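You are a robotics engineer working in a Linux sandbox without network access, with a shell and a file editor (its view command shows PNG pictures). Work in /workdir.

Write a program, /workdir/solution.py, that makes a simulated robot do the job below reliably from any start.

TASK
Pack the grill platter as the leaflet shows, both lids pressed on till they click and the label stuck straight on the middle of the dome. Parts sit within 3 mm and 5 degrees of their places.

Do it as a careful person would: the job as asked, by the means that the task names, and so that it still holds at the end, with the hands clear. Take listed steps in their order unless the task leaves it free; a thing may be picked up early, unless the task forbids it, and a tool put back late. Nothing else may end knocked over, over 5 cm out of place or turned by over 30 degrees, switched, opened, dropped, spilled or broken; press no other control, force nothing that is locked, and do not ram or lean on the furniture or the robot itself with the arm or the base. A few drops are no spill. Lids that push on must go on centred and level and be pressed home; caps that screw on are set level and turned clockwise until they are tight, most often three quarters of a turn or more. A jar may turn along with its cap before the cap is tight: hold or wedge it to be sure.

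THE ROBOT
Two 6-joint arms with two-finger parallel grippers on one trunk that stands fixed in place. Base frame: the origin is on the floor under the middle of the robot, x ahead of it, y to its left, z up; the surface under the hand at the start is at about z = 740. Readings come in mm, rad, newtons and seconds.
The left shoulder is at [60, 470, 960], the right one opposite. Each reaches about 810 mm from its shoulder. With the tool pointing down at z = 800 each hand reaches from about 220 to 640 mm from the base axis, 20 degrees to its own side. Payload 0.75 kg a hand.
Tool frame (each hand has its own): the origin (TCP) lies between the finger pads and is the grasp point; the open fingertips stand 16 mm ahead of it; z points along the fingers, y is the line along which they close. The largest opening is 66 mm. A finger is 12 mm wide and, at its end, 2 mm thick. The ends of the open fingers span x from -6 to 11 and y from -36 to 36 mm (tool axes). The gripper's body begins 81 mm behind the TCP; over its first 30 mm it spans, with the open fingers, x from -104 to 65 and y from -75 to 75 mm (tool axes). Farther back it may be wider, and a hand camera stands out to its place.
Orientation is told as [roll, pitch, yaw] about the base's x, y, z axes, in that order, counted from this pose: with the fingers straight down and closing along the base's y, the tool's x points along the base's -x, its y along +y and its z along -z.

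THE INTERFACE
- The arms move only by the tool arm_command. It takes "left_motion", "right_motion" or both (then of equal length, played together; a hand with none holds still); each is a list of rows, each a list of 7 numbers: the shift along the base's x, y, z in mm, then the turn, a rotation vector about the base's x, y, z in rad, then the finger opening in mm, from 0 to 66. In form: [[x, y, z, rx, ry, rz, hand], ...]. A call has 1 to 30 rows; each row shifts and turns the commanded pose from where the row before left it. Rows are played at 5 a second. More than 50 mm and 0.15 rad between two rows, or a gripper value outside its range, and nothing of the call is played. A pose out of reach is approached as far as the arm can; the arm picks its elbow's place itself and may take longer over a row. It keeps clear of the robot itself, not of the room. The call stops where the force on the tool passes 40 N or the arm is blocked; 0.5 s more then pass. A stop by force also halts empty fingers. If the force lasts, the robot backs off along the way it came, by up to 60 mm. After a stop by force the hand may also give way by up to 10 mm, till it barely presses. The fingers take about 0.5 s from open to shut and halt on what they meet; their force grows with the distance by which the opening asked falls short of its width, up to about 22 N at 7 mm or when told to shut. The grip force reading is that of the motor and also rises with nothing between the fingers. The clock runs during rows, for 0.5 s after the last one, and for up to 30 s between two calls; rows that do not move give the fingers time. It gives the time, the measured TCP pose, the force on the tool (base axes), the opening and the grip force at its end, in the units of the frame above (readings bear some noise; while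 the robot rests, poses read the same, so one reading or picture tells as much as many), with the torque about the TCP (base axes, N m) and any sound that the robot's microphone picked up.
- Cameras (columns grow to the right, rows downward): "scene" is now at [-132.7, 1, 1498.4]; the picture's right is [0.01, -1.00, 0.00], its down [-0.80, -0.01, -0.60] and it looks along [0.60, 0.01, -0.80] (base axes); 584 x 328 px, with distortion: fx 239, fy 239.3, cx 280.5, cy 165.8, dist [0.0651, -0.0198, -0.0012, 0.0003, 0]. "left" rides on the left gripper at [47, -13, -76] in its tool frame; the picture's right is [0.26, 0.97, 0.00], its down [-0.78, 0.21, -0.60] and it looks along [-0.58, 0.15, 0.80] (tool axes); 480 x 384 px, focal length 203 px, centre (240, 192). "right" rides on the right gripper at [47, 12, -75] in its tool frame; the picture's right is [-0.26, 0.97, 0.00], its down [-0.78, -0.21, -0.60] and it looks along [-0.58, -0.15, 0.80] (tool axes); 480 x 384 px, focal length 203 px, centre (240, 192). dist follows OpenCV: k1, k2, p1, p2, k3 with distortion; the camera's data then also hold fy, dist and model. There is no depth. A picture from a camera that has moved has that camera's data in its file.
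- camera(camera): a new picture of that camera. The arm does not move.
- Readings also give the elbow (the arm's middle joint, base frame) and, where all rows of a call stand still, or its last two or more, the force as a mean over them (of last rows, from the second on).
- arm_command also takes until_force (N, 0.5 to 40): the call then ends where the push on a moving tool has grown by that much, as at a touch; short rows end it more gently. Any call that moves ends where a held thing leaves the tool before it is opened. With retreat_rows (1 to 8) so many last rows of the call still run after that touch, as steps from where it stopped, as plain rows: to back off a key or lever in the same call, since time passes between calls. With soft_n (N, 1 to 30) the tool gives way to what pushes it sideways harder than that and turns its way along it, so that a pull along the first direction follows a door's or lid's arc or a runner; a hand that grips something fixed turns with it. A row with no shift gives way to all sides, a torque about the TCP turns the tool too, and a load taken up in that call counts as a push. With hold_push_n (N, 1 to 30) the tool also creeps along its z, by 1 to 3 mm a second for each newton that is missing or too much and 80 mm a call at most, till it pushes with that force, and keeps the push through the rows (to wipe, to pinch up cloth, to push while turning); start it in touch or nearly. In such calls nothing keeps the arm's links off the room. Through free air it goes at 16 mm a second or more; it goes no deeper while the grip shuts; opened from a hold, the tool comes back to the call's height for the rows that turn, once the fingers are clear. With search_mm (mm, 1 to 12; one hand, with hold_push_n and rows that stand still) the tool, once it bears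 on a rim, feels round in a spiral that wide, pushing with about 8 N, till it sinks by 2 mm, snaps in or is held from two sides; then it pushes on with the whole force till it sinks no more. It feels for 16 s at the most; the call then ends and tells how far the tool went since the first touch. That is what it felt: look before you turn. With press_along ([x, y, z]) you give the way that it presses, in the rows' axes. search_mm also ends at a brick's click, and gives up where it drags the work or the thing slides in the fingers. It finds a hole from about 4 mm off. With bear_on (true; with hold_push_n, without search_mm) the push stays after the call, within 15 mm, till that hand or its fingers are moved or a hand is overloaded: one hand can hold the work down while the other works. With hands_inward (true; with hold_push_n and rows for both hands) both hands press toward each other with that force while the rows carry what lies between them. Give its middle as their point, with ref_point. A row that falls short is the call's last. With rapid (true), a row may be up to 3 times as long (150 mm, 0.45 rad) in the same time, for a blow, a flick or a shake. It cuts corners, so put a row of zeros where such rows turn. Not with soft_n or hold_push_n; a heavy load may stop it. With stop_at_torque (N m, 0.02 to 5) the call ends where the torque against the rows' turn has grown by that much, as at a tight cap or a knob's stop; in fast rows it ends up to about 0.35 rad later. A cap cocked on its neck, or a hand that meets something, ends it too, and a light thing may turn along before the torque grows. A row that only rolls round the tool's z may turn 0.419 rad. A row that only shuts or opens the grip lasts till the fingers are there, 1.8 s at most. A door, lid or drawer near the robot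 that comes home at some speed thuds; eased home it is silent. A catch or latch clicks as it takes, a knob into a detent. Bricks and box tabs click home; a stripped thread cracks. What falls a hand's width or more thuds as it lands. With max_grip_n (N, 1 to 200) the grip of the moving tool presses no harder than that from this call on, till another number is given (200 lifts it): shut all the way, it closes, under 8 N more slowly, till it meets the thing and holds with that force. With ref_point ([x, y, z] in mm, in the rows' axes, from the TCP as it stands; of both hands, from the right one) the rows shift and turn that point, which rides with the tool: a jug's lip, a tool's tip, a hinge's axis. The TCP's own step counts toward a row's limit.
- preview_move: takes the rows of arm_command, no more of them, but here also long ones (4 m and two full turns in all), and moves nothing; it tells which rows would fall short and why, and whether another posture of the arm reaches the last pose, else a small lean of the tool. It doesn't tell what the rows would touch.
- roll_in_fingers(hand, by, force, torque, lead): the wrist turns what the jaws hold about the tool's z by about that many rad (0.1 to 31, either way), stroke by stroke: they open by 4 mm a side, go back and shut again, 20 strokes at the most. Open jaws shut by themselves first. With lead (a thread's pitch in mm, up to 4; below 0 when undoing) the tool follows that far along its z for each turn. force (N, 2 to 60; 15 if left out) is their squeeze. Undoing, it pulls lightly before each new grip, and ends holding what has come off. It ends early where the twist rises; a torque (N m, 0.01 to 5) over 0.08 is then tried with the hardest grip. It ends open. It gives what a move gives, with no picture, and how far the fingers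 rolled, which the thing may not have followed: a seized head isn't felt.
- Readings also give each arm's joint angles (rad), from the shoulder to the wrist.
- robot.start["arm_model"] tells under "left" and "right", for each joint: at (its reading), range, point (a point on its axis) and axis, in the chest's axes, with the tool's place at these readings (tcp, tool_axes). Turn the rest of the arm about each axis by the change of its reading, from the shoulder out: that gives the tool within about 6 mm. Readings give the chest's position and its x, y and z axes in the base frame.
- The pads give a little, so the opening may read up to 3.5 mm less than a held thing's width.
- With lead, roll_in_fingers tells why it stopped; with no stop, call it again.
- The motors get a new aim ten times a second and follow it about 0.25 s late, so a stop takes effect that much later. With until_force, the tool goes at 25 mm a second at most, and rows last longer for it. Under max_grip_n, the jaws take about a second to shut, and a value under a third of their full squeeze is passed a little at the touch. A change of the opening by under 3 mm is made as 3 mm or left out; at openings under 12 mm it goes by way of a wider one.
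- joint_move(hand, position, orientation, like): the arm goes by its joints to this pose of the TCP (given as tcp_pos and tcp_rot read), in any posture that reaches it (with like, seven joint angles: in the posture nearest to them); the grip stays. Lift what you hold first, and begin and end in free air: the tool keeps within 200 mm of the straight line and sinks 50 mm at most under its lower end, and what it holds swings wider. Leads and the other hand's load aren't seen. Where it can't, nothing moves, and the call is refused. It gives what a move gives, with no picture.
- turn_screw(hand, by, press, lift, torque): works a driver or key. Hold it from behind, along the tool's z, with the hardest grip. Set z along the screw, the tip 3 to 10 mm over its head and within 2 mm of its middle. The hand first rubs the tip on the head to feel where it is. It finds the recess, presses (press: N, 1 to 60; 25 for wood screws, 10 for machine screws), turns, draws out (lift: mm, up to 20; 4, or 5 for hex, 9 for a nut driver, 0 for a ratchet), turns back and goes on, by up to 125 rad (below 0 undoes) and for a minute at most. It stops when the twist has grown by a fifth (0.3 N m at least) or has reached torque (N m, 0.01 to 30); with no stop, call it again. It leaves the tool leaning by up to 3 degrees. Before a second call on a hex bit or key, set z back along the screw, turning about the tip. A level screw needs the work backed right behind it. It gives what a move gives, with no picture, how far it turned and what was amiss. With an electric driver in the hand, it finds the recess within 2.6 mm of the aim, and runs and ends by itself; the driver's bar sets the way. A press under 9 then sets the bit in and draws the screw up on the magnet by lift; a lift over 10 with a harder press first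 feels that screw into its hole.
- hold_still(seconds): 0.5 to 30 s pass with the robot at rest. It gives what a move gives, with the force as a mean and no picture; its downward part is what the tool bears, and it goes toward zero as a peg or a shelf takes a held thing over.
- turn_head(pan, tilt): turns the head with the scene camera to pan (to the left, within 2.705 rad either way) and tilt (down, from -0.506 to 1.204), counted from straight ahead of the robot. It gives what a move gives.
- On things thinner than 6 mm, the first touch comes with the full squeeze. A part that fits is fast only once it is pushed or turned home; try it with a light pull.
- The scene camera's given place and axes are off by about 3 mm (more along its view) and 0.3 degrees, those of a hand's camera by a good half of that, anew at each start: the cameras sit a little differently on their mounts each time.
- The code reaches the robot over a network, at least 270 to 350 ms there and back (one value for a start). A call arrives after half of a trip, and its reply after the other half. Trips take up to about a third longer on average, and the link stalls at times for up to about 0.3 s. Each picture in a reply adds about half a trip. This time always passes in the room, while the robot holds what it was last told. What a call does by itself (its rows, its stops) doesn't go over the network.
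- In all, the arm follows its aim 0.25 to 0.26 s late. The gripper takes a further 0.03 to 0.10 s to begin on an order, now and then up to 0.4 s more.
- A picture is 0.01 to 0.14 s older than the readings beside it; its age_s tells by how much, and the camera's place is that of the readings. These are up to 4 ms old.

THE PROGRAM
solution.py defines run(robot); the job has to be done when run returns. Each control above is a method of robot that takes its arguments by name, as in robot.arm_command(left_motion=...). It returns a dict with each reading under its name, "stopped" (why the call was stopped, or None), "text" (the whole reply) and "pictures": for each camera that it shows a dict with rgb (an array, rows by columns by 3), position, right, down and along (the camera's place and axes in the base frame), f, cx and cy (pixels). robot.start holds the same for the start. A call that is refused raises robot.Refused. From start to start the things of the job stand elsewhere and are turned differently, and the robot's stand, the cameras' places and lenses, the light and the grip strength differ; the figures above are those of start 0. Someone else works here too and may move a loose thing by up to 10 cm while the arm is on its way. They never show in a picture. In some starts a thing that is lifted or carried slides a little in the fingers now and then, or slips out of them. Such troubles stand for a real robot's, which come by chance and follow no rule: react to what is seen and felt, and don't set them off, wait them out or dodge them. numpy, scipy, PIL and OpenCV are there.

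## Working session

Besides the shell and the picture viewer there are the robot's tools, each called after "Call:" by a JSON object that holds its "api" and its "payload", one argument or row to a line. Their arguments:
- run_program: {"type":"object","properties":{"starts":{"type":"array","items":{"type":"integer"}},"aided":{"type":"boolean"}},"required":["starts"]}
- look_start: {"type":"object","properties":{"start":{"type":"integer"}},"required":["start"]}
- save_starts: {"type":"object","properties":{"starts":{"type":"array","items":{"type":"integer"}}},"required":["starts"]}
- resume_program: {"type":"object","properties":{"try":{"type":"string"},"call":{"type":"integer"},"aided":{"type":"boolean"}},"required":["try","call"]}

Start 0 reads:
t: 0.0
left_tcp_pos: [407.2, 193.2, 974.2]
left_tcp_rot: [0.009, 0.008, -0.002]
left_contact_force: [-0.9, 0.4, -0.5]
left_moment: [0.02, 0.01, 0.0]
left_finger_gap: 66.0
left_gripper_force: 0.0
left_joint angles: [0.674, 0.321, 0.0, 1.422, 0.0, 1.41, 0.672]
left_elbow: [178.0, 376.0, 1225.9]
right_tcp_pos: [325.0, -139.9, 1010.2]
right_tcp_rot: [-0.01, 0.009, 0.002]
right_contact_force: [0.0, -0.1, -0.6]
right_moment: [0.02, -0.02, 0.02]
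right_finger_gap: 66.0
right_gripper_force: 0.0
right_joint angles: [0.894, 0.234, 0.0, 1.431, 0.0, 1.491, 0.892]
right_elbow: [140.0, -371.0, 1238.0]
chest position: [0.2, -0.0, 959.9]
chest axes: [[1.0, 0.0, 0.0], [0.0, 1.0, 0.0], [0.0, 0.0, 1.0]]
head pan, tilt: [0.014, 0.922]
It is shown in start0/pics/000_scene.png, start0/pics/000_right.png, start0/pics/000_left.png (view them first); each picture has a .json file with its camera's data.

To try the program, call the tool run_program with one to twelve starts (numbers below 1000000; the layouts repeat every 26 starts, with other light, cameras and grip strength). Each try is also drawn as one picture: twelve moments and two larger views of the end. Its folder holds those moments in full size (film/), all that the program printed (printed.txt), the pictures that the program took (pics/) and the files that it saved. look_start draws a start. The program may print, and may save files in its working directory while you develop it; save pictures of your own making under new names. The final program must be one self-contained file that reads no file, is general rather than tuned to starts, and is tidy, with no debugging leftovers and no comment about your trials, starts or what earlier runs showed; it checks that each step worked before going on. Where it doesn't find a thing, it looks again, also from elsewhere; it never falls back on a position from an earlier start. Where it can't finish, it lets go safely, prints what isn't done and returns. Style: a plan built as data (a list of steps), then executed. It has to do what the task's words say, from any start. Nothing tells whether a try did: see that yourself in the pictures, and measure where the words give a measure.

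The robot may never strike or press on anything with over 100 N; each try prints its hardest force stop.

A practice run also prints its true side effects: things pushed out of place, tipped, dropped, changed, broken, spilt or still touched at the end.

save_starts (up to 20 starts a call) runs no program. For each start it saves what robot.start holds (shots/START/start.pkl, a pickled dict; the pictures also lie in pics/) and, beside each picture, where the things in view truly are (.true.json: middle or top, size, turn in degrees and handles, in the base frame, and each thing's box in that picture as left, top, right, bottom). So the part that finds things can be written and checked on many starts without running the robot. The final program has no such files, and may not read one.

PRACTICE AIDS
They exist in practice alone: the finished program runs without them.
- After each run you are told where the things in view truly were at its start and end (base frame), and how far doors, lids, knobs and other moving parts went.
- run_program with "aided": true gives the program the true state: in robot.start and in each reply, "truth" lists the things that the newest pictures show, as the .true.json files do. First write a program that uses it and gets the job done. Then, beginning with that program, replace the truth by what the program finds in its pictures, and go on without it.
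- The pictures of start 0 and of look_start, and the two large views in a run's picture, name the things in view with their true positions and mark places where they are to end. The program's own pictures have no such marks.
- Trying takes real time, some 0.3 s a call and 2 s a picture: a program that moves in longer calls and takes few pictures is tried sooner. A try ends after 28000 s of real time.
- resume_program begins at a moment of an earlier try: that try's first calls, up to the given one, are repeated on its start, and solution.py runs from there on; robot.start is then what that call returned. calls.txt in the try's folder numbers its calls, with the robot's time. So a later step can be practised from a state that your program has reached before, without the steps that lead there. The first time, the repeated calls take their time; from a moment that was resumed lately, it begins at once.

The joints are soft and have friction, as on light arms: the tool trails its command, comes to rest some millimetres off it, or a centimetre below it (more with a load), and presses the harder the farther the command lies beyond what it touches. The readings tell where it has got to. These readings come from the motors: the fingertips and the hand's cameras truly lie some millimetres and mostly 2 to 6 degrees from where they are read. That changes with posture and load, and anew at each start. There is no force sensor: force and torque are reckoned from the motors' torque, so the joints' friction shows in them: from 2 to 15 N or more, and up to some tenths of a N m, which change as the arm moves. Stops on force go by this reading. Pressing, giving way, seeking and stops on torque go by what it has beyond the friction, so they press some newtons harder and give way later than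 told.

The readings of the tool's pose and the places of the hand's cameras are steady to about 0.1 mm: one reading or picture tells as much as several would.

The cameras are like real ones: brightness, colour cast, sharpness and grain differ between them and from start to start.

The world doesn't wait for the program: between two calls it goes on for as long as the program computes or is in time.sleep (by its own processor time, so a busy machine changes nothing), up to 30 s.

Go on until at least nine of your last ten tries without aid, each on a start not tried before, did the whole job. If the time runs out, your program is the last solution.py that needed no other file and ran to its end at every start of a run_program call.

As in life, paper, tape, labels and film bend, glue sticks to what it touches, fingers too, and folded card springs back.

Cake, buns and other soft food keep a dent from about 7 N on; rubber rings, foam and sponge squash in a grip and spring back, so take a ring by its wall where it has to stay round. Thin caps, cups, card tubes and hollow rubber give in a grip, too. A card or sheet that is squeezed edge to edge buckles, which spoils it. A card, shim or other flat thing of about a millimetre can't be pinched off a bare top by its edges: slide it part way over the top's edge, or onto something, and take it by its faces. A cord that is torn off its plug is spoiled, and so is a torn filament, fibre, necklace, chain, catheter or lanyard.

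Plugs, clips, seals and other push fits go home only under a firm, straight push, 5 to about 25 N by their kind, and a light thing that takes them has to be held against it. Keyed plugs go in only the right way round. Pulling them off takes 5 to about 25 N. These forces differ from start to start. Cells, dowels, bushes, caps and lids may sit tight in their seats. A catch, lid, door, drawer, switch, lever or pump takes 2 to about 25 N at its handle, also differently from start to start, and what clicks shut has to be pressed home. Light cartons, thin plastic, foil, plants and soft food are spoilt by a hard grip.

```bash
cd /workdir; ls -laR . | head -50; cat start0/pics/*.json; nproc; free -g; python3 -c "import cv2, scipy, numpy, sys; print(cv2.__version__, scipy.__version__, numpy.__version__, sys.version)"
```

```text
.:
total 16
drwxr-xr-x  4 agent agent 4096 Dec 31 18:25 .
drwxr-xr-x 22 root  root  4096 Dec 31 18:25 ..
drwxr-xr-x  2 agent agent 4096 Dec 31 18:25 pics
drwxr-xr-x  3 agent agent 4096 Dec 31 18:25 start0

./pics:
total 8
drwxr-xr-x 2 agent agent 4096 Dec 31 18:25 .
drwxr-xr-x 4 agent agent 4096 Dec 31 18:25 ..

./start0:
total 12
drwxr-xr-x 3 agent agent 4096 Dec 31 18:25 .
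drwxr-xr-x 4 agent agent 4096 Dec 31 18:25 ..
drwxr-xr-x 2 agent agent 4096 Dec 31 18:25 pics

./start0/pics:
total 836
drwxr-xr-x 2 agent agent   4096 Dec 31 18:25 .
drwxr-xr-x 3 agent agent   4096 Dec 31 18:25 ..
-rw-r--r-- 1 agent agent    192 Jan  1  1970 000_left.json
-rw-r--r-- 1 agent agent 267347 Jan  1  1970 000_left.png
-rw-r--r-- 1 agent agent    198 Jan  1  1970 000_right.json
-rw-r--r-- 1 agent agent 309286 Jan  1  1970 000_right.png
-rw-r--r-- 1 agent agent    272 Jan  1  1970 000_scene.json
-rw-r--r-- 1 agent agent 253380 Jan  1  1970 000_scene.png
{"position": [360.3, 180.2, 1048.8], "right": [-0.2545, 0.967, 0.0111], "down": [0.782, 0.199, 0.5906], "along": [0.5689, 0.159, -0.8069], "f": 203.0, "cx": 240.0, "cy": 192.0, "age_s": 0.043}{"position": [277.9, -127.5, 1086.1], "right": [0.254, 0.9671, -0.0127], "down": [0.7814, -0.1974, 0.5919], "along": [0.5699, -0.1603, -0.8059], "f": 203.0, "cx": 240.0, "cy": 192.0, "age_s": 0.042}{"position": [-132.7, 1.0, 1498.4], "right": [0.0131, -0.9999, 0.0], "down": [-0.7969, -0.0105, -0.604], "along": [0.604, 0.0079, -0.7969], "f": 239.0, "cx": 280.5, "cy": 165.8, "fy": 239.3, "dist": [0.0651, -0.0198, -0.0012, 0.0003, 0], "model": "radial", "age_s": 0.045}2
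               total        used        free      shared  buff/cache   available
Mem:               3           0           3           0           0           3
Swap:              0           0           0
4.12.0 1.16.1 2.3.5 3.13.15 (main, Aug  5 2026, 12:25:43) [GCC 15.3.0]
```

View /workdir/start0/pics/000_scene.png

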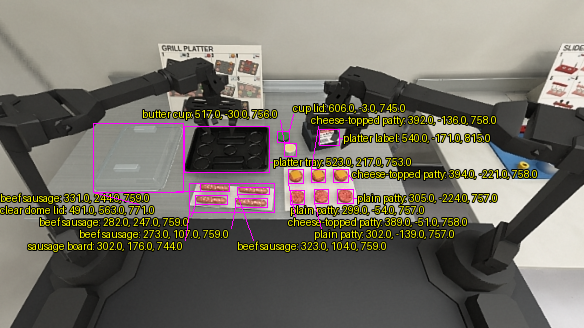

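View /workdir/start0/pics/000_right.png

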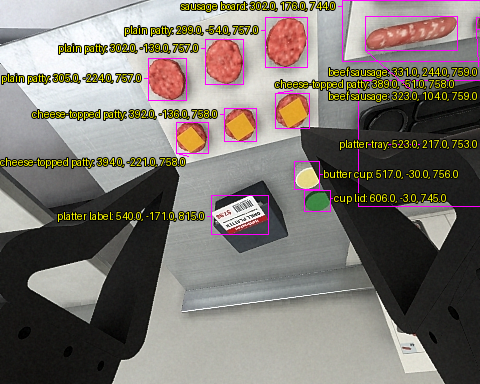

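View /workdir/start0/pics/000_left.png

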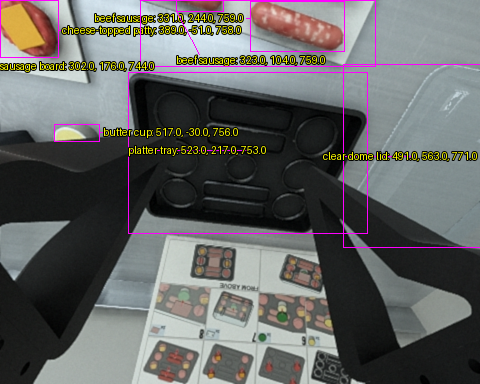

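Call:
{"api": "save_starts", "payload": {
  "starts": [0,1,2,3,4,5,6,7,8,9,10,11,12,13,14,15,16,17,18,19]
}}

```text
shots/0: start.pkl, pics/000_scene.true.json, pics/000_right.true.json, pics/000_left.true.json
shots/1: start.pkl, pics/000_scene.true.json, pics/000_right.true.json, pics/000_left.true.json
shots/2: start.pkl, pics/000_scene.true.json, pics/000_right.true.json, pics/000_left.true.json
shots/3: start.pkl, pics/000_scene.true.json, pics/000_right.true.json, pics/000_left.true.json
shots/4: start.pkl, pics/000_scene.true.json, pics/000_right.true.json, pics/000_left.true.json
shots/5: start.pkl, pics/000_scene.true.json, pics/000_right.true.json, pics/000_left.true.json
shots/6: start.pkl, pics/000_scene.true.json, pics/000_right.true.json, pics/000_left.true.json
shots/7: start.pkl, pics/000_scene.true.json, pics/000_right.true.json, pics/000_left.true.json
shots/8: start.pkl, pics/000_scene.true.json, pics/000_right.true.json, pics/000_left.true.json
shots/9: start.pkl, pics/000_scene.true.json, pics/000_right.true.json, pics/000_left.true.json
shots/10: start.pkl, pics/000_scene.true.json, pics/000_right.true.json, pics/000_left.true.json
shots/11: start.pkl, pics/000_scene.true.json, pics/000_right.true.json, pics/000_left.true.json
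shots/12: start.pkl, pics/000_scene.true.json, pics/000_right.true.json, pics/000_left.true.json
shots/13: start.pkl, pics/000_scene.true.json, pics/000_right.true.json, pics/000_left.true.json
shots/14: start.pkl, pics/000_scene.true.json, pics/000_right.true.json, pics/000_left.true.json
shots/15: start.pkl, pics/000_scene.true.json, pics/000_right.true.json, pics/000_left.true.json
shots/16: start.pkl, pics/000_scene.true.json, pics/000_right.true.json, pics/000_left.true.json
shots/17: start.pkl, pics/000_scene.true.json, pics/000_right.true.json, pics/000_left.true.json
shots/18: start.pkl, pics/000_scene.true.json, pics/000_right.true.json, pics/000_left.true.json
shots/19: start.pkl, pics/000_scene.true.json, pics/000_right.true.json, pics/000_left.true.json
```

Call:
{"api": "look_start", "payload": {
  "start": 1
}}

```text
t: 0.0
left_tcp_pos: [329.3, 130.6, 988.5]
left_tcp_rot: [0.009, 0.007, -0.002]
left_contact_force: [-0.2, 0.9, -0.1]
left_moment: [-0.02, 0.0, -0.04]
left_finger_gap: 65.9
left_gripper_force: 0.3
left_joint angles: [0.901, 0.276, 0.0, 1.443, 0.0, 1.435, 0.897]
left_elbow: [146.0, 360.7, 1232.1]
right_tcp_pos: [338.7, -103.5, 998.8]
right_tcp_rot: [-0.007, 0.005, 0.002]
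right_contact_force: [-0.2, 0.5, 0.4]
right_moment: [-0.04, 0.01, -0.03]
right_finger_gap: 65.9
right_gripper_force: 0.0
right_joint angles: [0.92, 0.367, 0.0, 1.271, 0.0, 1.513, 0.918]
right_elbow: [159.0, -340.0, 1219.1]
chest position: [-0.2, 0.1, 960.1]
chest axes: [[1.0, 0.0, 0.0], [0.0, 1.0, 0.0], [0.0, 0.0, 1.0]]
head pan, tilt: [0.206, 1.038]
pictures: runs/002_start1/pics/000_scene.png, runs/002_start1/pics/000_right.png, runs/002_start1/pics/000_left.png
```

```bash
cd /workdir; ls -R shots/0 runs; cat shots/0/pics/000_scene.true.json; echo; python3 -c "
import pickle
s=pickle.load(open('shots/0/start.pkl','rb'))
for k,v in s.items():
    if k=='pictures':
        for c,p in v.items(): print(c,{a:(b if a!='rgb' else b.shape) for a,b in p.items()})
    else: print(k,repr(v))
"
```

```text
runs:
002_start1

runs/002_start1:
pics

runs/002_start1/pics:
000_left.json
000_left.png
000_right.json
000_right.png
000_scene.json
000_scene.png

shots/0:
pics
start.pkl

shots/0/pics:
000_left.json
000_left.png
000_left.true.json
000_right.json
000_right.png
000_right.true.json
000_scene.json
000_scene.png
000_scene.true.json
{"time_s": 0.0, "things": [{"name": "platter tray", "centre": [523.0, 217.0, 753.0], "size": [320.0, 240.0, 26.0], "yaw": -88.0, "tilt": 0, "foot_top_z": [740.0, 766.0], "box": [184, 126, 269, 172]}, {"name": "plain patty", "centre": [299.0, -54.0, 757.0], "size": [52.0, 52.0, 18.0], "yaw": -88.0, "tilt": 0, "foot_top_z": [748.0, 766.0], "box": [290, 190, 304, 204]}, {"name": "cheese-topped patty", "centre": [389.0, -51.0, 758.0], "size": [52.0, 52.0, 20.0], "yaw": -88.0, "tilt": 0, "foot_top_z": [748.0, 768.0], "box": [288, 169, 303, 183]}, {"name": "plain patty", "centre": [302.0, -139.0, 757.0], "size": [52.0, 52.0, 18.0], "yaw": -88.0, "tilt": 0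, "foot_top_z": [748.0, 766.0], "box": [314, 189, 328, 203]}, {"name": "cheese-topped patty", "centre": [392.0, -136.0, 758.0], "size": [52.0, 52.0, 20.0], "yaw": -88.0, "tilt": 0, "foot_top_z": [748.0, 768.0], "box": [311, 169, 325, 182]}, {"name": "plain patty", "centre": [305.0, -224.0, 757.0], "size": [52.0, 52.0, 18.0], "yaw": -88.0, "tilt": 0, "foot_top_z": [748.0, 766.0], "box": [337, 189, 353, 203]}, {"name": "cheese-topped patty", "centre": [394.0, -221.0, 758.0], "size": [52.0, 52.0, 20.0], "yaw": -88.0, "tilt": 0, "foot_top_z": [748.0, 768.0], "box": [333, 169, 348, 182]}, {"name": "beef sausage", "centre": [282.0, 247.0, 759.0], "size": [110.0, 24.0, 23.0], "yaw": -94.0, "tilt": 0, "foot_top_z": [748.0, 771.0], "box": [195, 195, 227, 204]}, {"name": "beef sausage", "centre": [273.0, 107.0, 759.0], "size": [110.0, 24.0, 23.0], "yaw": -94.0, "tilt": 0, "foot_top_z": [748.0, 771.0], "box": [235, 198, 267, 207]}, {"name": "beef sausage", "centre": [331.0, 244.0, 759.0], "size": [110.0, 24.0, 23.0], "yaw": -94.0, "tilt": 0, "foot_top_z": [748.0, 771.0], "box": [200, 183, 229, 191]}, {"name": "beef sausage", "centre": [323.0, 104.0, 759.0], "size": [110.0, 24.0, 23.0], "yaw": -94.0, "tilt": 0, "foot_top_z": [748.0, 771.0], "box": [237, 187, 269, 194]}, {"name": "butter cup", "centre": [517.0, -30.0, 756.0], "size": [49.0, 49.0, 32.0], "yaw": -73.0, "tilt": 0, "foot_top_z": [740.0, 772.0], "box": [284, 143, 296, 156]}, {"name": "platter label", "centre": [540.0, -171.0, 815.0], "size": [85.0, 70.0, 0.0], "yaw": -73.0, "tilt": 0, "foot_top_z": [815.0, 816.0], "box": [319, 129, 339, 145]}, {"name": "cup lid", "centre": [606.0, -3.0, 745.0], "size": [56.0, 56.0, 11.0], "yaw": -76.0, "tilt": 0, "foot_top_z": [740.0, 751.0], "box": [277, 131, 289, 142]}, {"name": "clear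 dome lid", "centre": [491.0, 563.0, 771.0], "size": [330.0, 250.0, 62.0], "yaw": 1.0, "tilt": 0, "foot_top_z": [740.0, 802.0], "box": [93, 123, 183, 192]}, {"name": "sausage board", "centre": [302.0, 176.0, 744.0], "size": [290.0, 90.0, 8.0], "yaw": -94.0, "tilt": 0, "foot_top_z": [740.0, 748.0], "box": [189, 183, 274, 212]}]}
stopped None
text 't: 0.0\nleft_tcp_pos: [407.2, 193.2, 974.2]\nleft_tcp_rot: [0.009, 0.008, -0.002]\nleft_contact_force: [-0.9, 0.4, -0.5]\nleft_moment: [0.02, 0.01, 0.0]\nleft_finger_gap: 66.0\nleft_gripper_force: 0.0\nleft_joint angles: [0.674, 0.321, 0.0, 1.422, 0.0, 1.41, 0.672]\nleft_elbow: [178.0, 376.0, 1225.9]\nright_tcp_pos: [325.0, -139.9, 1010.2]\nright_tcp_rot: [-0.01, 0.009, 0.002]\nright_contact_force: [0.0, -0.1, -0.6]\nright_moment: [0.02, -0.02, 0.02]\nright_finger_gap: 66.0\nright_gripper_force: 0.0\nright_joint angles: [0.894, 0.234, 0.0, 1.431, 0.0, 1.491, 0.892]\nright_elbow: [140.0, -371.0, 1238.0]\nchest position: [0.2, -0.0, 959.9]\nchest axes: [[1.0, 0.0, 0.0], [0.0, 1.0, 0.0], [0.0, 0.0, 1.0]]\nhead pan, tilt: [0.014, 0.922]'
t 0.0
left_tcp_pos [407.2, 193.2, 974.2]
left_tcp_rot [0.009, 0.008, -0.002]
left_contact_force [-0.9, 0.4, -0.5]
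left_moment [0.02, 0.01, 0.0]
left_finger_gap 66.0
left_gripper_force 0.0
left_joint angles [0.674, 0.321, 0.0, 1.422, 0.0, 1.41, 0.672]
left_elbow [178.0, 376.0, 1225.9]
right_tcp_pos [325.0, -139.9, 1010.2]
right_tcp_rot [-0.01, 0.009, 0.002]
right_contact_force [0.0, -0.1, -0.6]
right_moment [0.02, -0.02, 0.02]
right_finger_gap 66.0
right_gripper_force 0.0
right_joint angles [0.894, 0.234, 0.0, 1.431, 0.0, 1.491, 0.892]
right_elbow [140.0, -371.0, 1238.0]
chest position [0.2, -0.0, 959.9]
chest axes [[1.0, 0.0, 0.0], [0.0, 1.0, 0.0], [0.0, 0.0, 1.0]]
head pan, tilt [0.014, 0.922]
scene {'position': array([-1.3270e+02,  1.0000e+00,  1.4984e+03]), 'right': array([ 0.0131, -0.9999,  0.    ]), 'down': array([-0.7969, -0.0105, -0.604 ]), 'along': array([ 0.604 ,  0.0079, -0.7969]), 'f': 239.0, 'cx': 280.5, 'cy': 165.8, 'fy': 239.3, 'dist': array([ 0.0651, -0.0198, -0.0012,  0.0003,  0.    ]), 'model': 'radial', 'age_s': 0.045, 'rgb': (328, 584, 3)}
right {'position': array([ 277.9, -127.5, 1086.1]), 'right': array([ 0.254 ,  0.9671, -0.0127]), 'down': array([ 0.7814, -0.1974,  0.5919]), 'along': array([ 0.5699, -0.1603, -0.8059]), 'f': 203.0, 'cx': 240.0, 'cy': 192.0, 'age_s': 0.042, 'rgb': (384, 480, 3)}
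left {'position': array([ 360.3,  180.2, 1048.8]), 'right': array([-0.2545,  0.967 ,  0.0111]), 'down': array([0.782 , 0.199 , 0.5906]), 'along': array([ 0.5689,  0.159 , -0.8069]), 'f': 203.0, 'cx': 240.0, 'cy': 192.0, 'age_s': 0.043, 'rgb': (384, 480, 3)}
arm_model {'left': {'at': [0.67335, 0.32132, 0.0, 1.42297, -0.0007, 1.41092, 0.6716], 'range': [[-3.05433, 3.05433], [-1.81514, 1.22173], [0.0, 0.0], [0.03491, 3.10669], [-3.05433, 3.05433], [-1.8326, 2.19911], [-3.05433, 3.05433]], 'point': [[60.0, 470.0, -48.0], [60.0, 470.0, 0.0], [60.0, 470.0, 0.0], [178.2, 375.7, 265.8], [332.2, 252.8, 231.3], [409.2, 191.4, 214.1], [408.1, 192.4, 109.3]], 'axis': [[0.0, 0.0, -1.0], [0.6236, 0.7817, 0.0], [0.0, 0.0, 0.0], [0.6236, 0.7817, 0.0], [-0.77, 0.6143, 0.1726], [0.6237, 0.7816, 0.0007], [0.0103, -0.0091, 0.9999]], 'slides': [False, False, False, False, False, False, False], 'tcp': [407.2, 193.2, 14.3], 'tool_axes': [[-1.0, 0.0011, 0.0095], [0.0012, 1.0, 0.0091], [-0.0095, 0.0091, -0.9999]]}, 'right': {'at': [0.89431, 0.23318, 0.0, 1.43134, 0.00052, 1.49121, 0.89134], 'range': [[-3.05433, 3.05433], [-1.81514, 1.22173], [0.0, 0.0], [0.03491, 3.10669], [-3.05433, 3.05433], [-1.8326, 2.19911], [-3.05433, 3.05433]], 'point': [[60.0, -470.0, -48.0], [60.0, -470.0, 0.0], [60.0, -470.0, 0.0], [139.7, -370.8, 278.1], [264.4, -215.5, 259.4], [326.7, -137.9, 250.1], [325.7, -139.0, 145.3]], 'axis': [[0.0, 0.0, 1.0], [-0.7797, 0.6261, 0.0], [0.0, 0.0, 0.0], [-0.7797, 0.6261, 0.0], [0.6234, 0.7763, -0.0936], [-0.7797, 0.6262, 0.0006], [-0.0093, -0.0106, -0.9999]], 'slides': [False, False, False, False, False, False, False], 'tcp': [324.9, -140.0, 50.3], 'tool_axes': [[-1.0, -0.002, 0.0085], [-0.0021, 0.9999, -0.0106], [-0.0085, -0.0106, -0.9999]]}}
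```

View /workdir/runs/002_start1/pics/000_scene.png

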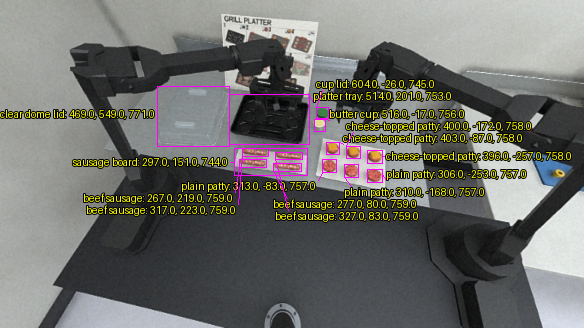

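Call:
{"api": "save_starts", "payload": {
  "starts": [20,21,22,23,24,25]
}}

```text
shots/20: start.pkl, pics/000_scene.true.json, pics/000_right.true.json, pics/000_left.true.json
shots/21: start.pkl, pics/000_scene.true.json, pics/000_right.true.json, pics/000_left.true.json
shots/22: start.pkl, pics/000_scene.true.json, pics/000_right.true.json, pics/000_left.true.json
shots/23: start.pkl, pics/000_scene.true.json, pics/000_right.true.json, pics/000_left.true.json
shots/24: start.pkl, pics/000_scene.true.json, pics/000_right.true.json, pics/000_left.true.json
shots/25: start.pkl, pics/000_scene.true.json, pics/000_right.true.json, pics/000_left.true.json
```

```bash
cd /workdir; cat > t_layouts.py <<'E'
import json,pickle,numpy as np,cv2
for s in range(26):
    T={}
    for c in ('scene','left','right'):
        for t in json.load(open(f'shots/{s}/pics/000_{c}.true.json'))['things']:
            T[(t['name'],tuple(t['centre']))]=t
    st=pickle.load(open(f'shots/{s}/start.pkl','rb'))
    print('==',s,st['head pan, tilt'],st['left_tcp_pos'],st['right_tcp_pos'],round(st['scene']['f']),st['scene']['rgb'].shape,st['left']['f'],st['left'].get('dist'),st['right']['f'], st['chest position'])
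    o=''
    for (n,c),t in sorted(T.items()):
        o+=f" {n[:9]}:{c[0]:.0f},{c[1]:.0f},{c[2]:.0f}/{t['yaw']:.0f}"
    print(o)
ims=[cv2.imread(f'shots/{s}/pics/000_scene.png') for s in range(26)]
ims=[cv2.resize(i,(584,328)) for i in ims]
ims.append(ims[0]*0)
for k in range(3):
    cv2.imwrite(f'pics/sheet{k}.png',np.vstack([np.hstack(ims[k*9+r*3:k*9+r*3+3]) for r in range(3)]))
E
python3 t_layouts.py
```

```text
Traceback (most recent call last):
  File "/workdir/t_layouts.py", line 8, in <module>
    print('==',s,st['head pan, tilt'],st['left_tcp_pos'],st['right_tcp_pos'],round(st['scene']['f']),st['scene']['rgb'].shape,st['left']['f'],st['left'].get('dist'),st['right']['f'], st['chest position'])
                                                                                   ~~^^^^^^^^^
KeyError: 'scene'
```

View /workdir/pics/sheet0.png

```text
The path /workdir/pics/sheet0.png does not exist. Please provide a valid path.
```

```bash
cd /workdir; sed -i "s/st\['scene'\]/st['pictures']['scene']/g; s/st\['left'\]/st['pictures']['left']/g; s/st\['right'\]/st['pictures']['right']/g" t_layouts.py; python3 t_layouts.py
```

```text
== 0 [0.014, 0.922] [407.2, 193.2, 974.2] [325.0, -139.9, 1010.2] 239 (328, 584, 3) 203.0 None 203.0 [0.2, -0.0, 959.9]
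 beef saus:273,107,759/-94 beef saus:282,247,759/-94 beef saus:323,104,759/-94 beef saus:331,244,759/-94 butter cu:517,-30,756/-73 cheese-to:389,-51,758/-88 cheese-to:392,-136,758/-88 cheese-to:394,-221,758/-88 clear dom:491,563,771/1 cup lid:606,-3,745/-76 plain pat:299,-54,757/-88 plain pat:302,-139,757/-88 plain pat:305,-224,757/-88 platter l:540,-171,815/-73 platter t:523,217,753/-88 sausage b:302,176,744/-94
== 1 [0.206, 1.038] [329.3, 130.6, 988.5] [338.7, -103.5, 998.8] 213 (328, 584, 3) 203.0 None 203.0 [-0.2, 0.1, 960.1]
 beef saus:267,219,759/-86 beef saus:277,80,759/-86 beef saus:317,223,759/-86 beef saus:327,83,759/-86 butter cu:516,-17,756/-109 cheese-to:396,-257,758/-92 cheese-to:400,-172,758/-92 cheese-to:403,-87,758/-92 clear dom:469,549,771/7 cup lid:604,-26,745/-72 plain pat:306,-253,757/-92 plain pat:310,-168,757/-92 plain pat:313,-83,757/-92 platter l:666,-174,815/-103 platter t:514,201,753/-90 sausage b:297,151,744/-86
== 2 [0.279, 0.984] [320.8, 151.7, 1043.7] [330.6, -127.4, 1028.1] 242 (328, 584, 3) 203.0 None 203.0 [-0.0, -0.0, 960.2]
 beef saus:271,304,759/-87 beef saus:277,164,759/-87 beef saus:321,306,759/-87 beef saus:327,166,759/-87 butter cu:517,-72,756/-85 cheese-to:380,-262,758/-98 cheese-to:393,-178,758/-98 cheese-to:405,-93,758/-98 clear dom:453,578,771/-2 cup lid:588,1,745/-96 patty boa:348,-171,744/-98 plain pat:291,-248,757/-98 plain pat:304,-164,757/-98 plain pat:316,-80,757/-98 platter l:550,-200,815/-102 platter t:504,217,753/-87
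== 3 [0.368, 0.791] [419.6, 261.5, 1005.2] [269.9, -107.0, 1074.2] 234 (328, 584, 3) 203.0 None 203.0 [-0.0, -0.0, 960.1]
 beef saus:312,168,759/-94 beef saus:322,308,759/-94 beef saus:362,165,759/-94 beef saus:372,304,759/-94 butter cu:540,-30,756/-94 cheese-to:429,-52,758/-86 cheese-to:435,-137,758/-86 cheese-to:441,-222,758/-86 clear dom:470,532,771/-1 cup lid:614,-35,745/-90 plain pat:339,-59,757/-86 plain pat:345,-143,757/-86 plain pat:351,-228,757/-86 platter l:607,-144,815/-103 platter t:541,189,753/-92 sausage b:342,236,744/-94
== 4 [0.22, 0.862] [343.4, 86.5, 1018.8] [359.4, -214.1, 1022.1] 214 (328, 584, 3) 203.0 None 203.0 [0.0, -0.1, 960.0]
 beef saus:275,6,759/-92 beef saus:279,146,759/-92 beef saus:325,5,759/-92 beef saus:329,145,759/-92 butter cu:519,-141,756/-85 cheese-to:397,-175,758/-87 cheese-to:401,-260,758/-87 cheese-to:405,-345,758/-87 clear dom:424,466,771/-2 cup lid:616,-127,745/-67 plain pat:307,-180,757/-87 plain pat:311,-265,757/-87 plain pat:315,-350,757/-87 platter l:696,-208,815/-96 platter t:499,105,753/-86 sausage b:302,75,744/-92
== 5 [-0.108, 1.002] [320.0, 151.9, 1014.6] [325.6, -140.1, 1031.2] 221 (328, 584, 3) 203.0 None 203.0 [0.1, -0.1, 960.0]
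 beef saus:277,138,759/-91 beef saus:279,278,759/-91 beef saus:327,137,759/-91 beef saus:329,277,759/-91 butter cu:505,-42,756/-99 cheese-to:378,-57,758/-85 cheese-to:385,-142,758/-85 cheese-to:392,-226,758/-85 clear dom:439,558,771/-2 cup lid:600,-32,745/-105 plain pat:288,-64,757/-85 plain pat:295,-149,757/-85 plain pat:302,-234,757/-85 platter l:667,-144,815/-86 platter t:521,183,753/-88 sausage b:303,207,744/-91
== 6 [0.347, 1.044] [331.4, 126.3, 1058.2] [265.0, -117.9, 1066.4] 266 (328, 584, 3) 203.0 None 203.0 [-0.3, 0.0, 959.9]
 beef saus:272,263,759/-88 beef saus:277,124,759/-88 beef saus:322,265,759/-88 beef saus:327,125,759/-88 butter cu:521,2,756/-82 cheese-to:404,-46,758/-87 cheese-to:409,-131,758/-87 cheese-to:414,-216,758/-87 clear dom:434,571,771/-5 cup lid:633,-60,745/-121 plain pat:314,-52,757/-87 plain pat:319,-136,757/-87 plain pat:324,-221,757/-87 platter l:529,-236,815/-55 platter t:497,217,753/-87 sausage b:300,194,744/-88
== 7 [0.459, 0.988] [323.1, 145.7, 1031.6] [280.2, -75.2, 1055.6] 205 (328, 584, 3) 203.0 None 203.0 [-0.0, 0.1, 960.1]
 beef saus:282,238,759/-90 beef saus:283,98,759/-90 beef saus:332,238,759/-90 beef saus:333,98,759/-90 butter cu:513,-73,756/-101 cheese-to:390,-225,758/-93 cheese-to:393,-140,758/-93 cheese-to:397,-55,758/-93 clear dom:456,545,771/8 cup lid:595,-6,745/-110 plain pat:300,-221,757/-93 plain pat:304,-136,757/-93 plain pat:307,-51,757/-93 platter l:571,-166,815/-88 platter t:490,220,753/-90 sausage b:307,168,744/-90
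== 8 [-0.113, 0.998] [400.3, 236.7, 1037.8] [337.8, -104.9, 981.2] 261 (328, 584, 3) 203.0 None 203.0 [0.0, -0.1, 960.0]
 beef saus:267,262,759/-86 beef saus:276,123,759/-86 beef saus:317,266,759/-86 beef saus:326,126,759/-86 butter cu:499,-29,756/-85 cheese-to:399,-245,758/-92 cheese-to:401,-160,758/-92 cheese-to:403,-75,758/-92 clear dom:532,527,771/-2 cup lid:614,-35,745/-98 patty boa:356,-158,744/-92 plain pat:309,-242,757/-92 plain pat:311,-157,757/-92 plain pat:313,-72,757/-92 platter l:516,-151,815/-99 platter t:501,214,753/-93
== 9 [-0.115, 0.908] [373.6, 188.0, 1018.8] [379.1, -176.1, 977.2] 266 (328, 584, 3) 203.0 None 203.0 [0.2, 0.1, 960.0]
 beef saus:278,105,759/-92 beef saus:283,245,759/-92 beef saus:328,103,759/-92 beef saus:333,243,759/-92 butter cu:506,-49,756/-83 cheese-to:384,-235,758/-97 cheese-to:394,-150,758/-97 cheese-to:405,-66,758/-97 clear dom:438,551,771/-18 cup lid:626,-21,745/-78 patty boa:350,-145,744/-97 plain pat:295,-223,757/-97 plain pat:305,-139,757/-97 plain pat:316,-55,757/-97 platter l:516,-212,815/-64 platter t:512,194,753/-90
== 10 [0.068, 0.929] [371.8, 190.7, 1023.7] [330.6, -126.8, 1030.4] 242 (328, 584, 3) 203.0 None 203.0 [-0.0, -0.1, 959.8]
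 beef saus:267,151,759/-93 beef saus:275,291,759/-93 beef saus:317,148,759/-93 beef saus:325,288,759/-93 butter cu:512,-27,756/-82 cheese-to:416,-200,758/-91 cheese-to:417,-115,758/-91 cheese-to:417,-30,758/-91 clear dom:457,576,771/12 cup lid:595,-27,745/-92 patty boa:372,-114,744/-91 plain pat:326,-199,757/-91 plain pat:327,-114,757/-91 plain pat:327,-29,757/-91 platter l:587,-154,815/-80 platter t:493,200,753/-90
== 11 [0.012, 0.723] [351.4, 41.4, 991.7] [411.9, -285.5, 1049.2] 215 (328, 584, 3) 203.0 None 203.0 [0.2, -0.1, 960.1]
 beef saus:306,12,759/-91 beef saus:307,152,759/-91 beef saus:356,11,759/-91 beef saus:357,151,759/-91 butter cu:549,-192,756/-86 cheese-to:431,-216,758/-88 cheese-to:434,-301,758/-88 cheese-to:437,-385,758/-88 clear dom:503,411,771/0 cup lid:644,-207,745/-102 plain pat:341,-219,757/-88 plain pat:344,-304,757/-88 plain pat:348,-389,757/-88 platter l:542,-336,815/-83 platter t:519,38,753/-90 sausage b:332,81,744/-91
== 12 [0.155, 0.887] [324.7, 142.4, 1059.0] [265.2, -118.2, 1074.8] 232 (328, 584, 3) 203.0 None 203.0 [-0.0, -0.1, 959.9]
 beef saus:276,137,759/-93 beef saus:284,276,759/-93 beef saus:326,134,759/-93 beef saus:334,274,759/-93 butter cu:516,7,756/-81 cheese-to:390,-219,758/-97 cheese-to:400,-135,758/-97 cheese-to:410,-51,758/-97 clear dom:445,571,771/-16 cup lid:599,-5,745/-82 plain pat:301,-209,757/-97 plain pat:311,-125,757/-97 plain pat:321,-40,757/-97 platter l:559,-180,815/-66 platter t:516,217,753/-91 sausage b:305,205,744/-93
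== 13 [-0.187, 0.834] [320.9, 150.7, 1037.9] [330.9, -125.1, 1035.4] 222 (328, 584, 3) 203.0 None 203.0 [0.1, 0.1, 960.0]
 beef saus:311,102,759/-92 beef saus:317,242,759/-92 beef saus:361,100,759/-92 beef saus:367,240,759/-92 butter cu:565,-93,756/-107 cheese-to:449,-109,758/-89 cheese-to:451,-194,758/-89 cheese-to:453,-279,758/-89 clear dom:506,506,771/14 cup lid:644,-65,745/-85 plain pat:359,-111,757/-89 plain pat:361,-196,757/-89 plain pat:363,-281,757/-89 platter l:700,-239,815/-82 platter t:549,156,753/-91 sausage b:339,171,744/-92
== 14 [0.007, 0.833] [286.0, 48.7, 1052.2] [421.8, -358.1, 1047.3] 220 (328, 584, 3) 203.0 None 203.0 [-0.0, 0.1, 959.9]
 beef saus:305,149,759/-89 beef saus:308,9,759/-89 beef saus:355,150,759/-89 beef saus:358,10,759/-89 butter cu:564,-166,756/-88 cheese-to:431,-197,758/-81 cheese-to:445,-281,758/-81 cheese-to:458,-365,758/-81 clear dom:509,385,771/1 cup lid:684,-162,745/-119 patty boa:400,-289,744/-81 plain pat:342,-212,757/-81 plain pat:356,-296,757/-81 plain pat:370,-380,757/-81 platter l:665,-336,815/-62 platter t:518,58,753/-91
== 15 [0.22, 0.773] [273.9, 95.5, 1063.8] [323.1, -145.6, 1054.1] 204 (328, 584, 3) 203.0 None 203.0 [0.2, 0.2, 960.0]
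 beef saus:275,210,759/-90 beef saus:276,70,759/-90 beef saus:325,211,759/-90 beef saus:326,71,759/-90 butter cu:514,-51,756/-95 cheese-to:387,-259,758/-93 cheese-to:392,-175,758/-93 cheese-to:396,-90,758/-93 clear dom:464,536,771/2 cup lid:598,-35,745/-116 patty boa:347,-172,744/-93 plain pat:297,-254,757/-93 plain pat:302,-169,757/-93 plain pat:307,-85,757/-93 platter l:630,-159,815/-110 platter t:523,202,753/-96
== 16 [0.534, 1.159] [375.5, 184.2, 1015.5] [264.8, -117.4, 1078.3] 210 (328, 584, 3) 203.0 None 203.0 [-0.1, -0.0, 959.9]
 beef saus:282,278,759/-90 beef saus:283,138,759/-90 beef saus:332,279,759/-90 beef saus:333,139,759/-90 butter cu:521,-20,756/-88 cheese-to:390,-81,758/-89 cheese-to:392,-166,758/-89 cheese-to:394,-251,758/-89 clear dom:431,536,771/5 cup lid:604,-41,745/-89 plain pat:300,-83,757/-89 plain pat:302,-168,757/-89 plain pat:304,-253,757/-89 platter l:542,-217,815/-88 platter t:513,187,753/-93 sausage b:308,208,744/-90
== 17 [0.058, 0.745] [319.9, 151.7, 1019.8] [393.0, -143.2, 973.3] 211 (328, 584, 3) 203.0 None 203.0 [-0.1, -0.0, 960.0]
 beef saus:266,128,759/-92 beef saus:270,268,759/-92 beef saus:316,126,759/-92 beef saus:320,266,759/-92 butter cu:511,9,756/-92 cheese-to:380,-23,758/-87 cheese-to:384,-108,758/-87 cheese-to:387,-193,758/-87 clear dom:431,556,771/7 cup lid:492,-78,745/-91 patty boa:339,-110,744/-87 plain pat:290,-27,757/-87 plain pat:294,-112,757/-87 plain pat:298,-197,757/-87 platter l:529,-203,815/-122 platter t:497,219,753/-88
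== 18 [0.11, 0.789] [380.4, 172.9, 980.0] [273.3, -96.5, 1075.8] 210 (328, 584, 3) 203.0 None 203.0 [0.0, 0.0, 960.1]
 beef saus:273,145,759/-93 beef saus:279,285,759/-93 beef saus:323,143,759/-93 beef saus:329,282,759/-93 butter cu:518,-51,756/-89 cheese-to:389,-239,758/-93 cheese-to:394,-154,758/-93 cheese-to:398,-69,758/-93 clear dom:419,572,771/-9 cup lid:593,-25,745/-90 plain pat:299,-234,757/-93 plain pat:304,-149,757/-93 plain pat:308,-64,757/-93 platter l:637,-132,815/-96 platter t:529,204,753/-82 sausage b:301,214,744/-93
== 19 [0.435, 1.101] [327.8, 132.3, 1036.1] [261.9, -125.2, 1074.9] 260 (328, 584, 3) 203.0 None 203.0 [-0.0, -0.1, 960.0]
 beef saus:270,123,759/-92 beef saus:273,263,759/-92 beef saus:320,122,759/-92 beef saus:323,262,759/-92 butter cu:510,-28,756/-90 cheese-to:411,-48,758/-88 cheese-to:414,-133,758/-88 cheese-to:416,-218,758/-88 clear dom:454,525,771/1 cup lid:598,-34,745/-99 plain pat:321,-51,757/-88 plain pat:324,-136,757/-88 plain pat:326,-221,757/-88 platter l:645,-177,815/-83 platter t:503,197,753/-82 sausage b:297,193,744/-92
== 20 [0.351, 1.002] [372.7, 190.7, 990.6] [329.1, -131.3, 1050.2] 232 (328, 584, 3) 203.0 None 203.0 [0.0, 0.1, 960.1]
 beef saus:275,286,759/-87 beef saus:283,146,759/-87 beef saus:324,289,759/-87 beef saus:333,149,759/-87 butter cu:511,-48,756/-91 cheese-to:406,-197,758/-93 cheese-to:410,-113,758/-93 cheese-to:414,-28,758/-93 clear dom:434,534,771/8 cup lid:592,-45,745/-85 plain pat:316,-193,757/-93 plain pat:320,-108,757/-93 plain pat:324,-23,757/-93 platter l:672,-103,815/-99 platter t:493,200,753/-90 sausage b:304,217,744/-87
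== 21 [0.293, 1.014] [332.5, 122.4, 1018.3] [378.5, -176.6, 984.5] 203 (328, 584, 3) 203.0 None 203.0 [0.2, 0.0, 960.0]
 beef saus:280,36,759/-92 beef saus:284,176,759/-92 beef saus:330,34,759/-92 beef saus:334,174,759/-92 butter cu:512,-171,756/-76 cheese-to:387,-135,758/-89 cheese-to:390,-219,758/-89 cheese-to:392,-304,758/-89 clear dom:444,449,771/13 cup lid:591,-123,745/-88 patty boa:345,-221,744/-89 plain pat:298,-137,757/-89 plain pat:300,-222,757/-89 plain pat:302,-307,757/-89 platter l:671,-195,815/-110 platter t:514,106,753/-89
== 22 [0.168, 0.85] [365.8, 203.3, 984.5] [334.7, -115.1, 1018.6] 220 (328, 584, 3) 203.0 None 203.0 [0.1, -0.2, 959.9]
 beef saus:277,140,759/-92 beef saus:283,279,759/-92 beef saus:327,137,759/-92 beef saus:333,277,759/-92 butter cu:512,-39,756/-65 cheese-to:380,-23,758/-89 cheese-to:381,-108,758/-89 cheese-to:382,-193,758/-89 clear dom:459,543,771/-14 cup lid:609,-27,745/-97 plain pat:290,-24,757/-89 plain pat:291,-109,757/-89 plain pat:292,-194,757/-89 platter l:583,-183,815/-69 platter t:493,201,753/-90 sausage b:305,208,744/-92
== 23 [0.08, 0.929] [268.7, 108.8, 1064.6] [271.9, -101.7, 1067.8] 264 (328, 584, 3) 203.0 None 203.0 [0.2, -0.0, 959.8]
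 beef saus:277,286,759/-88 beef saus:282,146,759/-88 beef saus:327,288,759/-88 beef saus:332,148,759/-88 butter cu:511,-16,756/-82 cheese-to:385,-221,758/-93 cheese-to:389,-136,758/-93 cheese-to:393,-51,758/-93 clear dom:539,554,771/-8 cup lid:621,-29,745/-124 patty boa:344,-134,744/-93 plain pat:295,-217,757/-93 plain pat:299,-132,757/-93 plain pat:303,-47,757/-93 platter l:557,-146,815/-90 platter t:516,201,753/-94
== 24 [0.48, 1.051] [445.6, 276.4, 994.5] [281.3, -70.3, 1051.9] 234 (328, 584, 3) 203.0 None 203.0 [0.0, -0.1, 959.8]
 beef saus:267,143,759/-95 beef saus:278,282,759/-95 beef saus:317,139,759/-95 beef saus:328,278,759/-95 butter cu:509,-5,756/-111 cheese-to:378,-51,758/-87 cheese-to:383,-136,758/-87 cheese-to:387,-221,758/-87 clear dom:411,540,771/-5 cup lid:515,-89,745/-107 plain pat:288,-56,757/-87 plain pat:293,-141,757/-87 plain pat:297,-226,757/-87 platter l:582,-151,815/-86 platter t:497,205,753/-89 sausage b:298,211,744/-95
== 25 [0.272, 0.873] [328.7, 131.4, 1036.2] [390.5, -149.2, 975.3] 249 (328, 584, 3) 203.0 None 203.0 [0.1, -0.1, 960.1]
 beef saus:278,277,759/-89 beef saus:279,137,759/-89 beef saus:328,277,759/-89 beef saus:329,137,759/-89 butter cu:508,-10,756/-97 cheese-to:398,-221,758/-91 cheese-to:400,-136,758/-91 cheese-to:402,-51,758/-91 clear dom:432,557,771/12 cup lid:581,-8,745/-89 patty boa:355,-135,744/-91 plain pat:308,-219,757/-91 plain pat:310,-134,757/-91 plain pat:312,-49,757/-91 platter l:583,-137,815/-118 platter t:504,202,753/-92
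```

View /workdir/pics/sheet0.png

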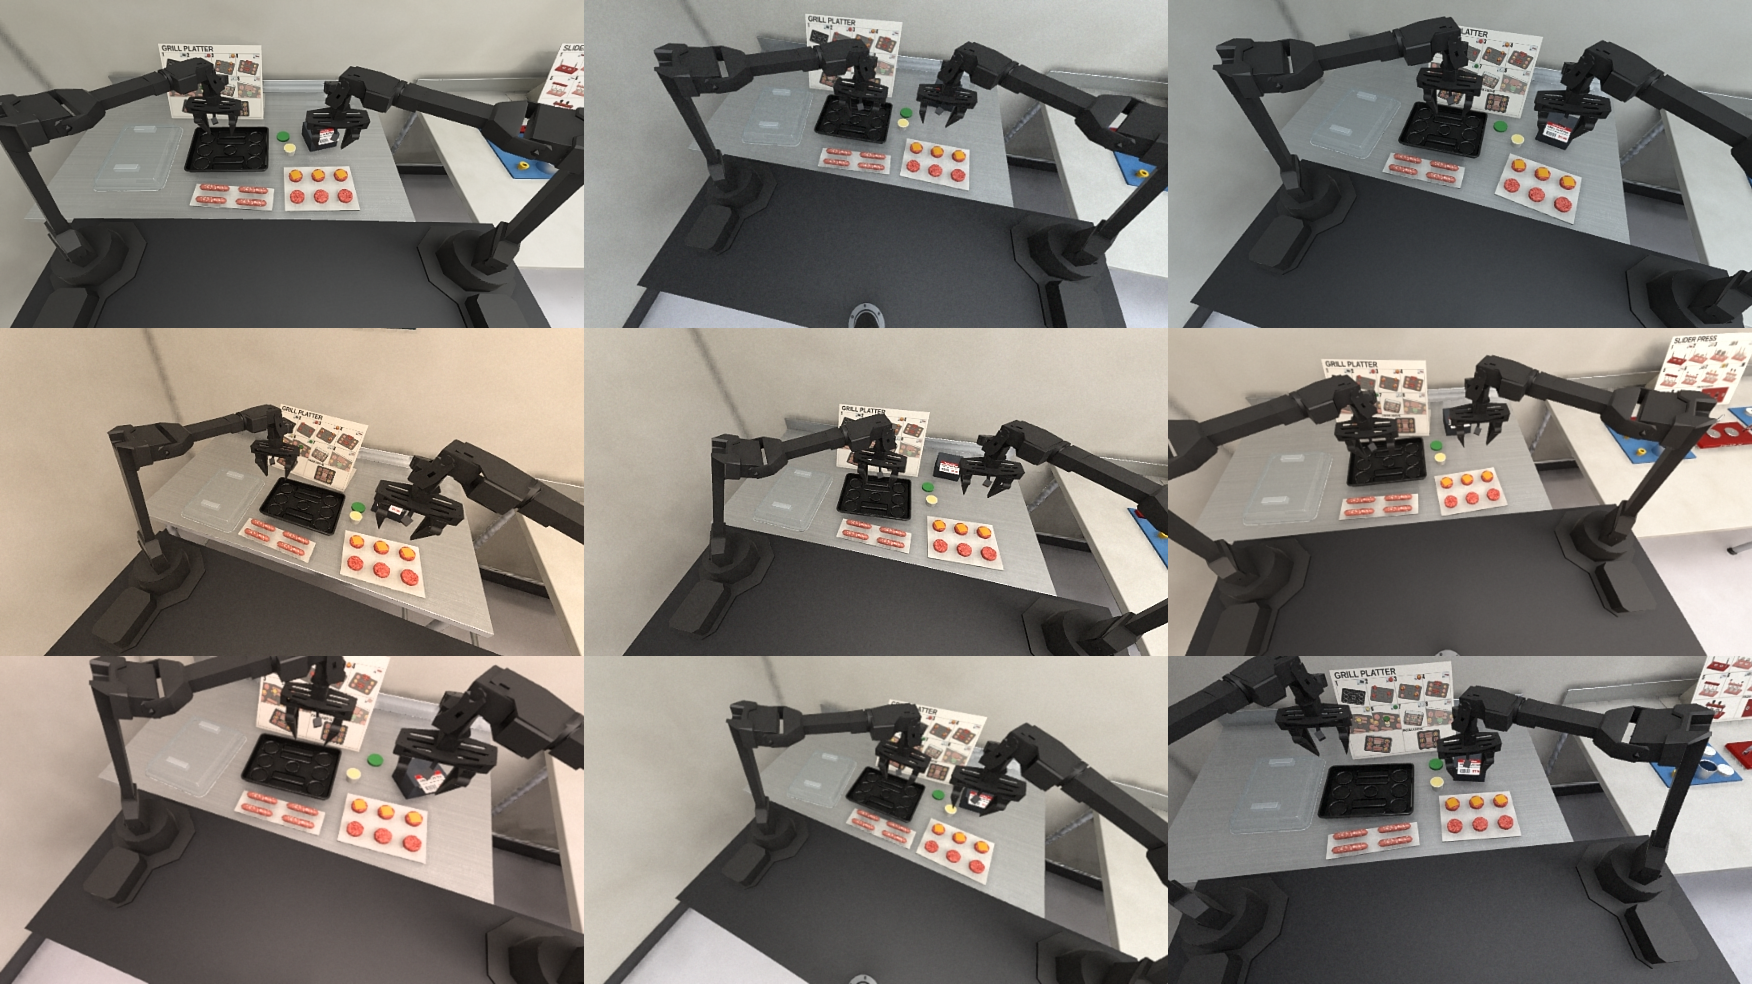

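```bash
cd /workdir; mkdir -p dev; cat > dev/xlib.py <<'E'
import numpy as np, cv2, pickle, math
from scipy.spatial.transform import Rotation as Rot
R0=np.diag([-1.,1.,-1.])
def rpy2R(r): return Rot.from_euler('xyz',r).as_matrix()@R0
class X:
    def __init__(s,robot):
        s.r=robot; s.last=robot.start; s.log=[robot.start]
        s.cmd={h:(np.array(robot.start[h+'_tcp_pos'],float),rpy2R(robot.start[h+'_tcp_rot'])) for h in('left','right')}
        s.grip={h:66. for h in('left','right')}
    def rec(s,rep,tag=''):
        s.last=rep; s.log.append(rep); return rep
    def pos(s,h): return np.array(s.last[h+'_tcp_pos'],float)
    def R(s,h): return rpy2R(s.last[h+'_tcp_rot'])
    def rows(s,h,p,R,g,step=40,n=None):
        p0,Ra=s.cmd[h]
        d=np.array(p,float)-p0; w=Rot.from_matrix(R@Ra.T).as_rotvec()
        n=n or max(1,int(math.ceil(max(np.linalg.norm(d)/step,np.linalg.norm(w)/0.13))))
        return [list(d/n)+list(w/n)+[g] for _ in range(n)]
    def go(s,h,p,rpy=None,g=None,R=None,step=40,hold=0,**kw):
        if R is None: R=s.cmd[h][1] if rpy is None else rpy2R(rpy)
        if g is None: g=s.grip[h]
        rows=s.rows(h,p,R,g,step)+[[0,0,0,0,0,0,g]]*hold
        for i in range(0,len(rows),30):
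            rep=s.rec(s.r.arm_command(**{h+'_motion':rows[i:i+30]},**kw))
        s.cmd[h]=(np.array(p,float),R); s.grip[h]=g
        s.show(h)
        return rep
    def show(s,h,tag=''):
        rep=s.last
        print(tag,h,'t',rep['t'],'cmd',np.round(s.cmd[h][0],1),'pos',rep[h+'_tcp_pos'],'rot',rep[h+'_tcp_rot'],'F',rep[h+'_contact_force'],'gap',rep[h+'_finger_gap'],'gf',rep[h+'_gripper_force'],'stop',rep['stopped'],list(rep.get('pictures',{})))
    def cam(s,c):
        rep=s.r.camera(camera=c); s.log.append(rep); return rep['pictures'][c]
    def save(s):
        pickle.dump(s.log,open('log.pkl','wb'))
E
cat > dev/e1.py <<'E'
def run(robot):
    x=X(robot)
    try:
        rep=x.go('left',[480,215,1000],[0,-0.5,0]); print(rep['text']); print(rep.keys())
        rep=robot.camera(camera='left'); print(rep['text'],rep.keys())
        for p,r in (([560,290,980],[0,-0.35,-0.1]),([560,140,980],[0,-0.35,-0.1]),([600,290,960],[0,-0.2,-0.2]),([600,140,960],[0,-0.2,-0.2]),([560,270,880],[0,-0.3,-0.2]),([560,160,880],[0,-0.3,-0.2]),([450,215,950],[0,0,0])):
            x.go('left',p,r); x.cam('left')
        x.go('left',[300,450,1050],[0,0,0])
        x.go('right',[300,-400,1050],[0,0,0])
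        rep=robot.turn_head(pan=0.2,tilt=0.85); print(rep['text'],rep.keys())
        x.cam('scene')
    finally: x.save()
E
cat dev/xlib.py dev/e1.py > solution.py
```

```text
(no output)
```

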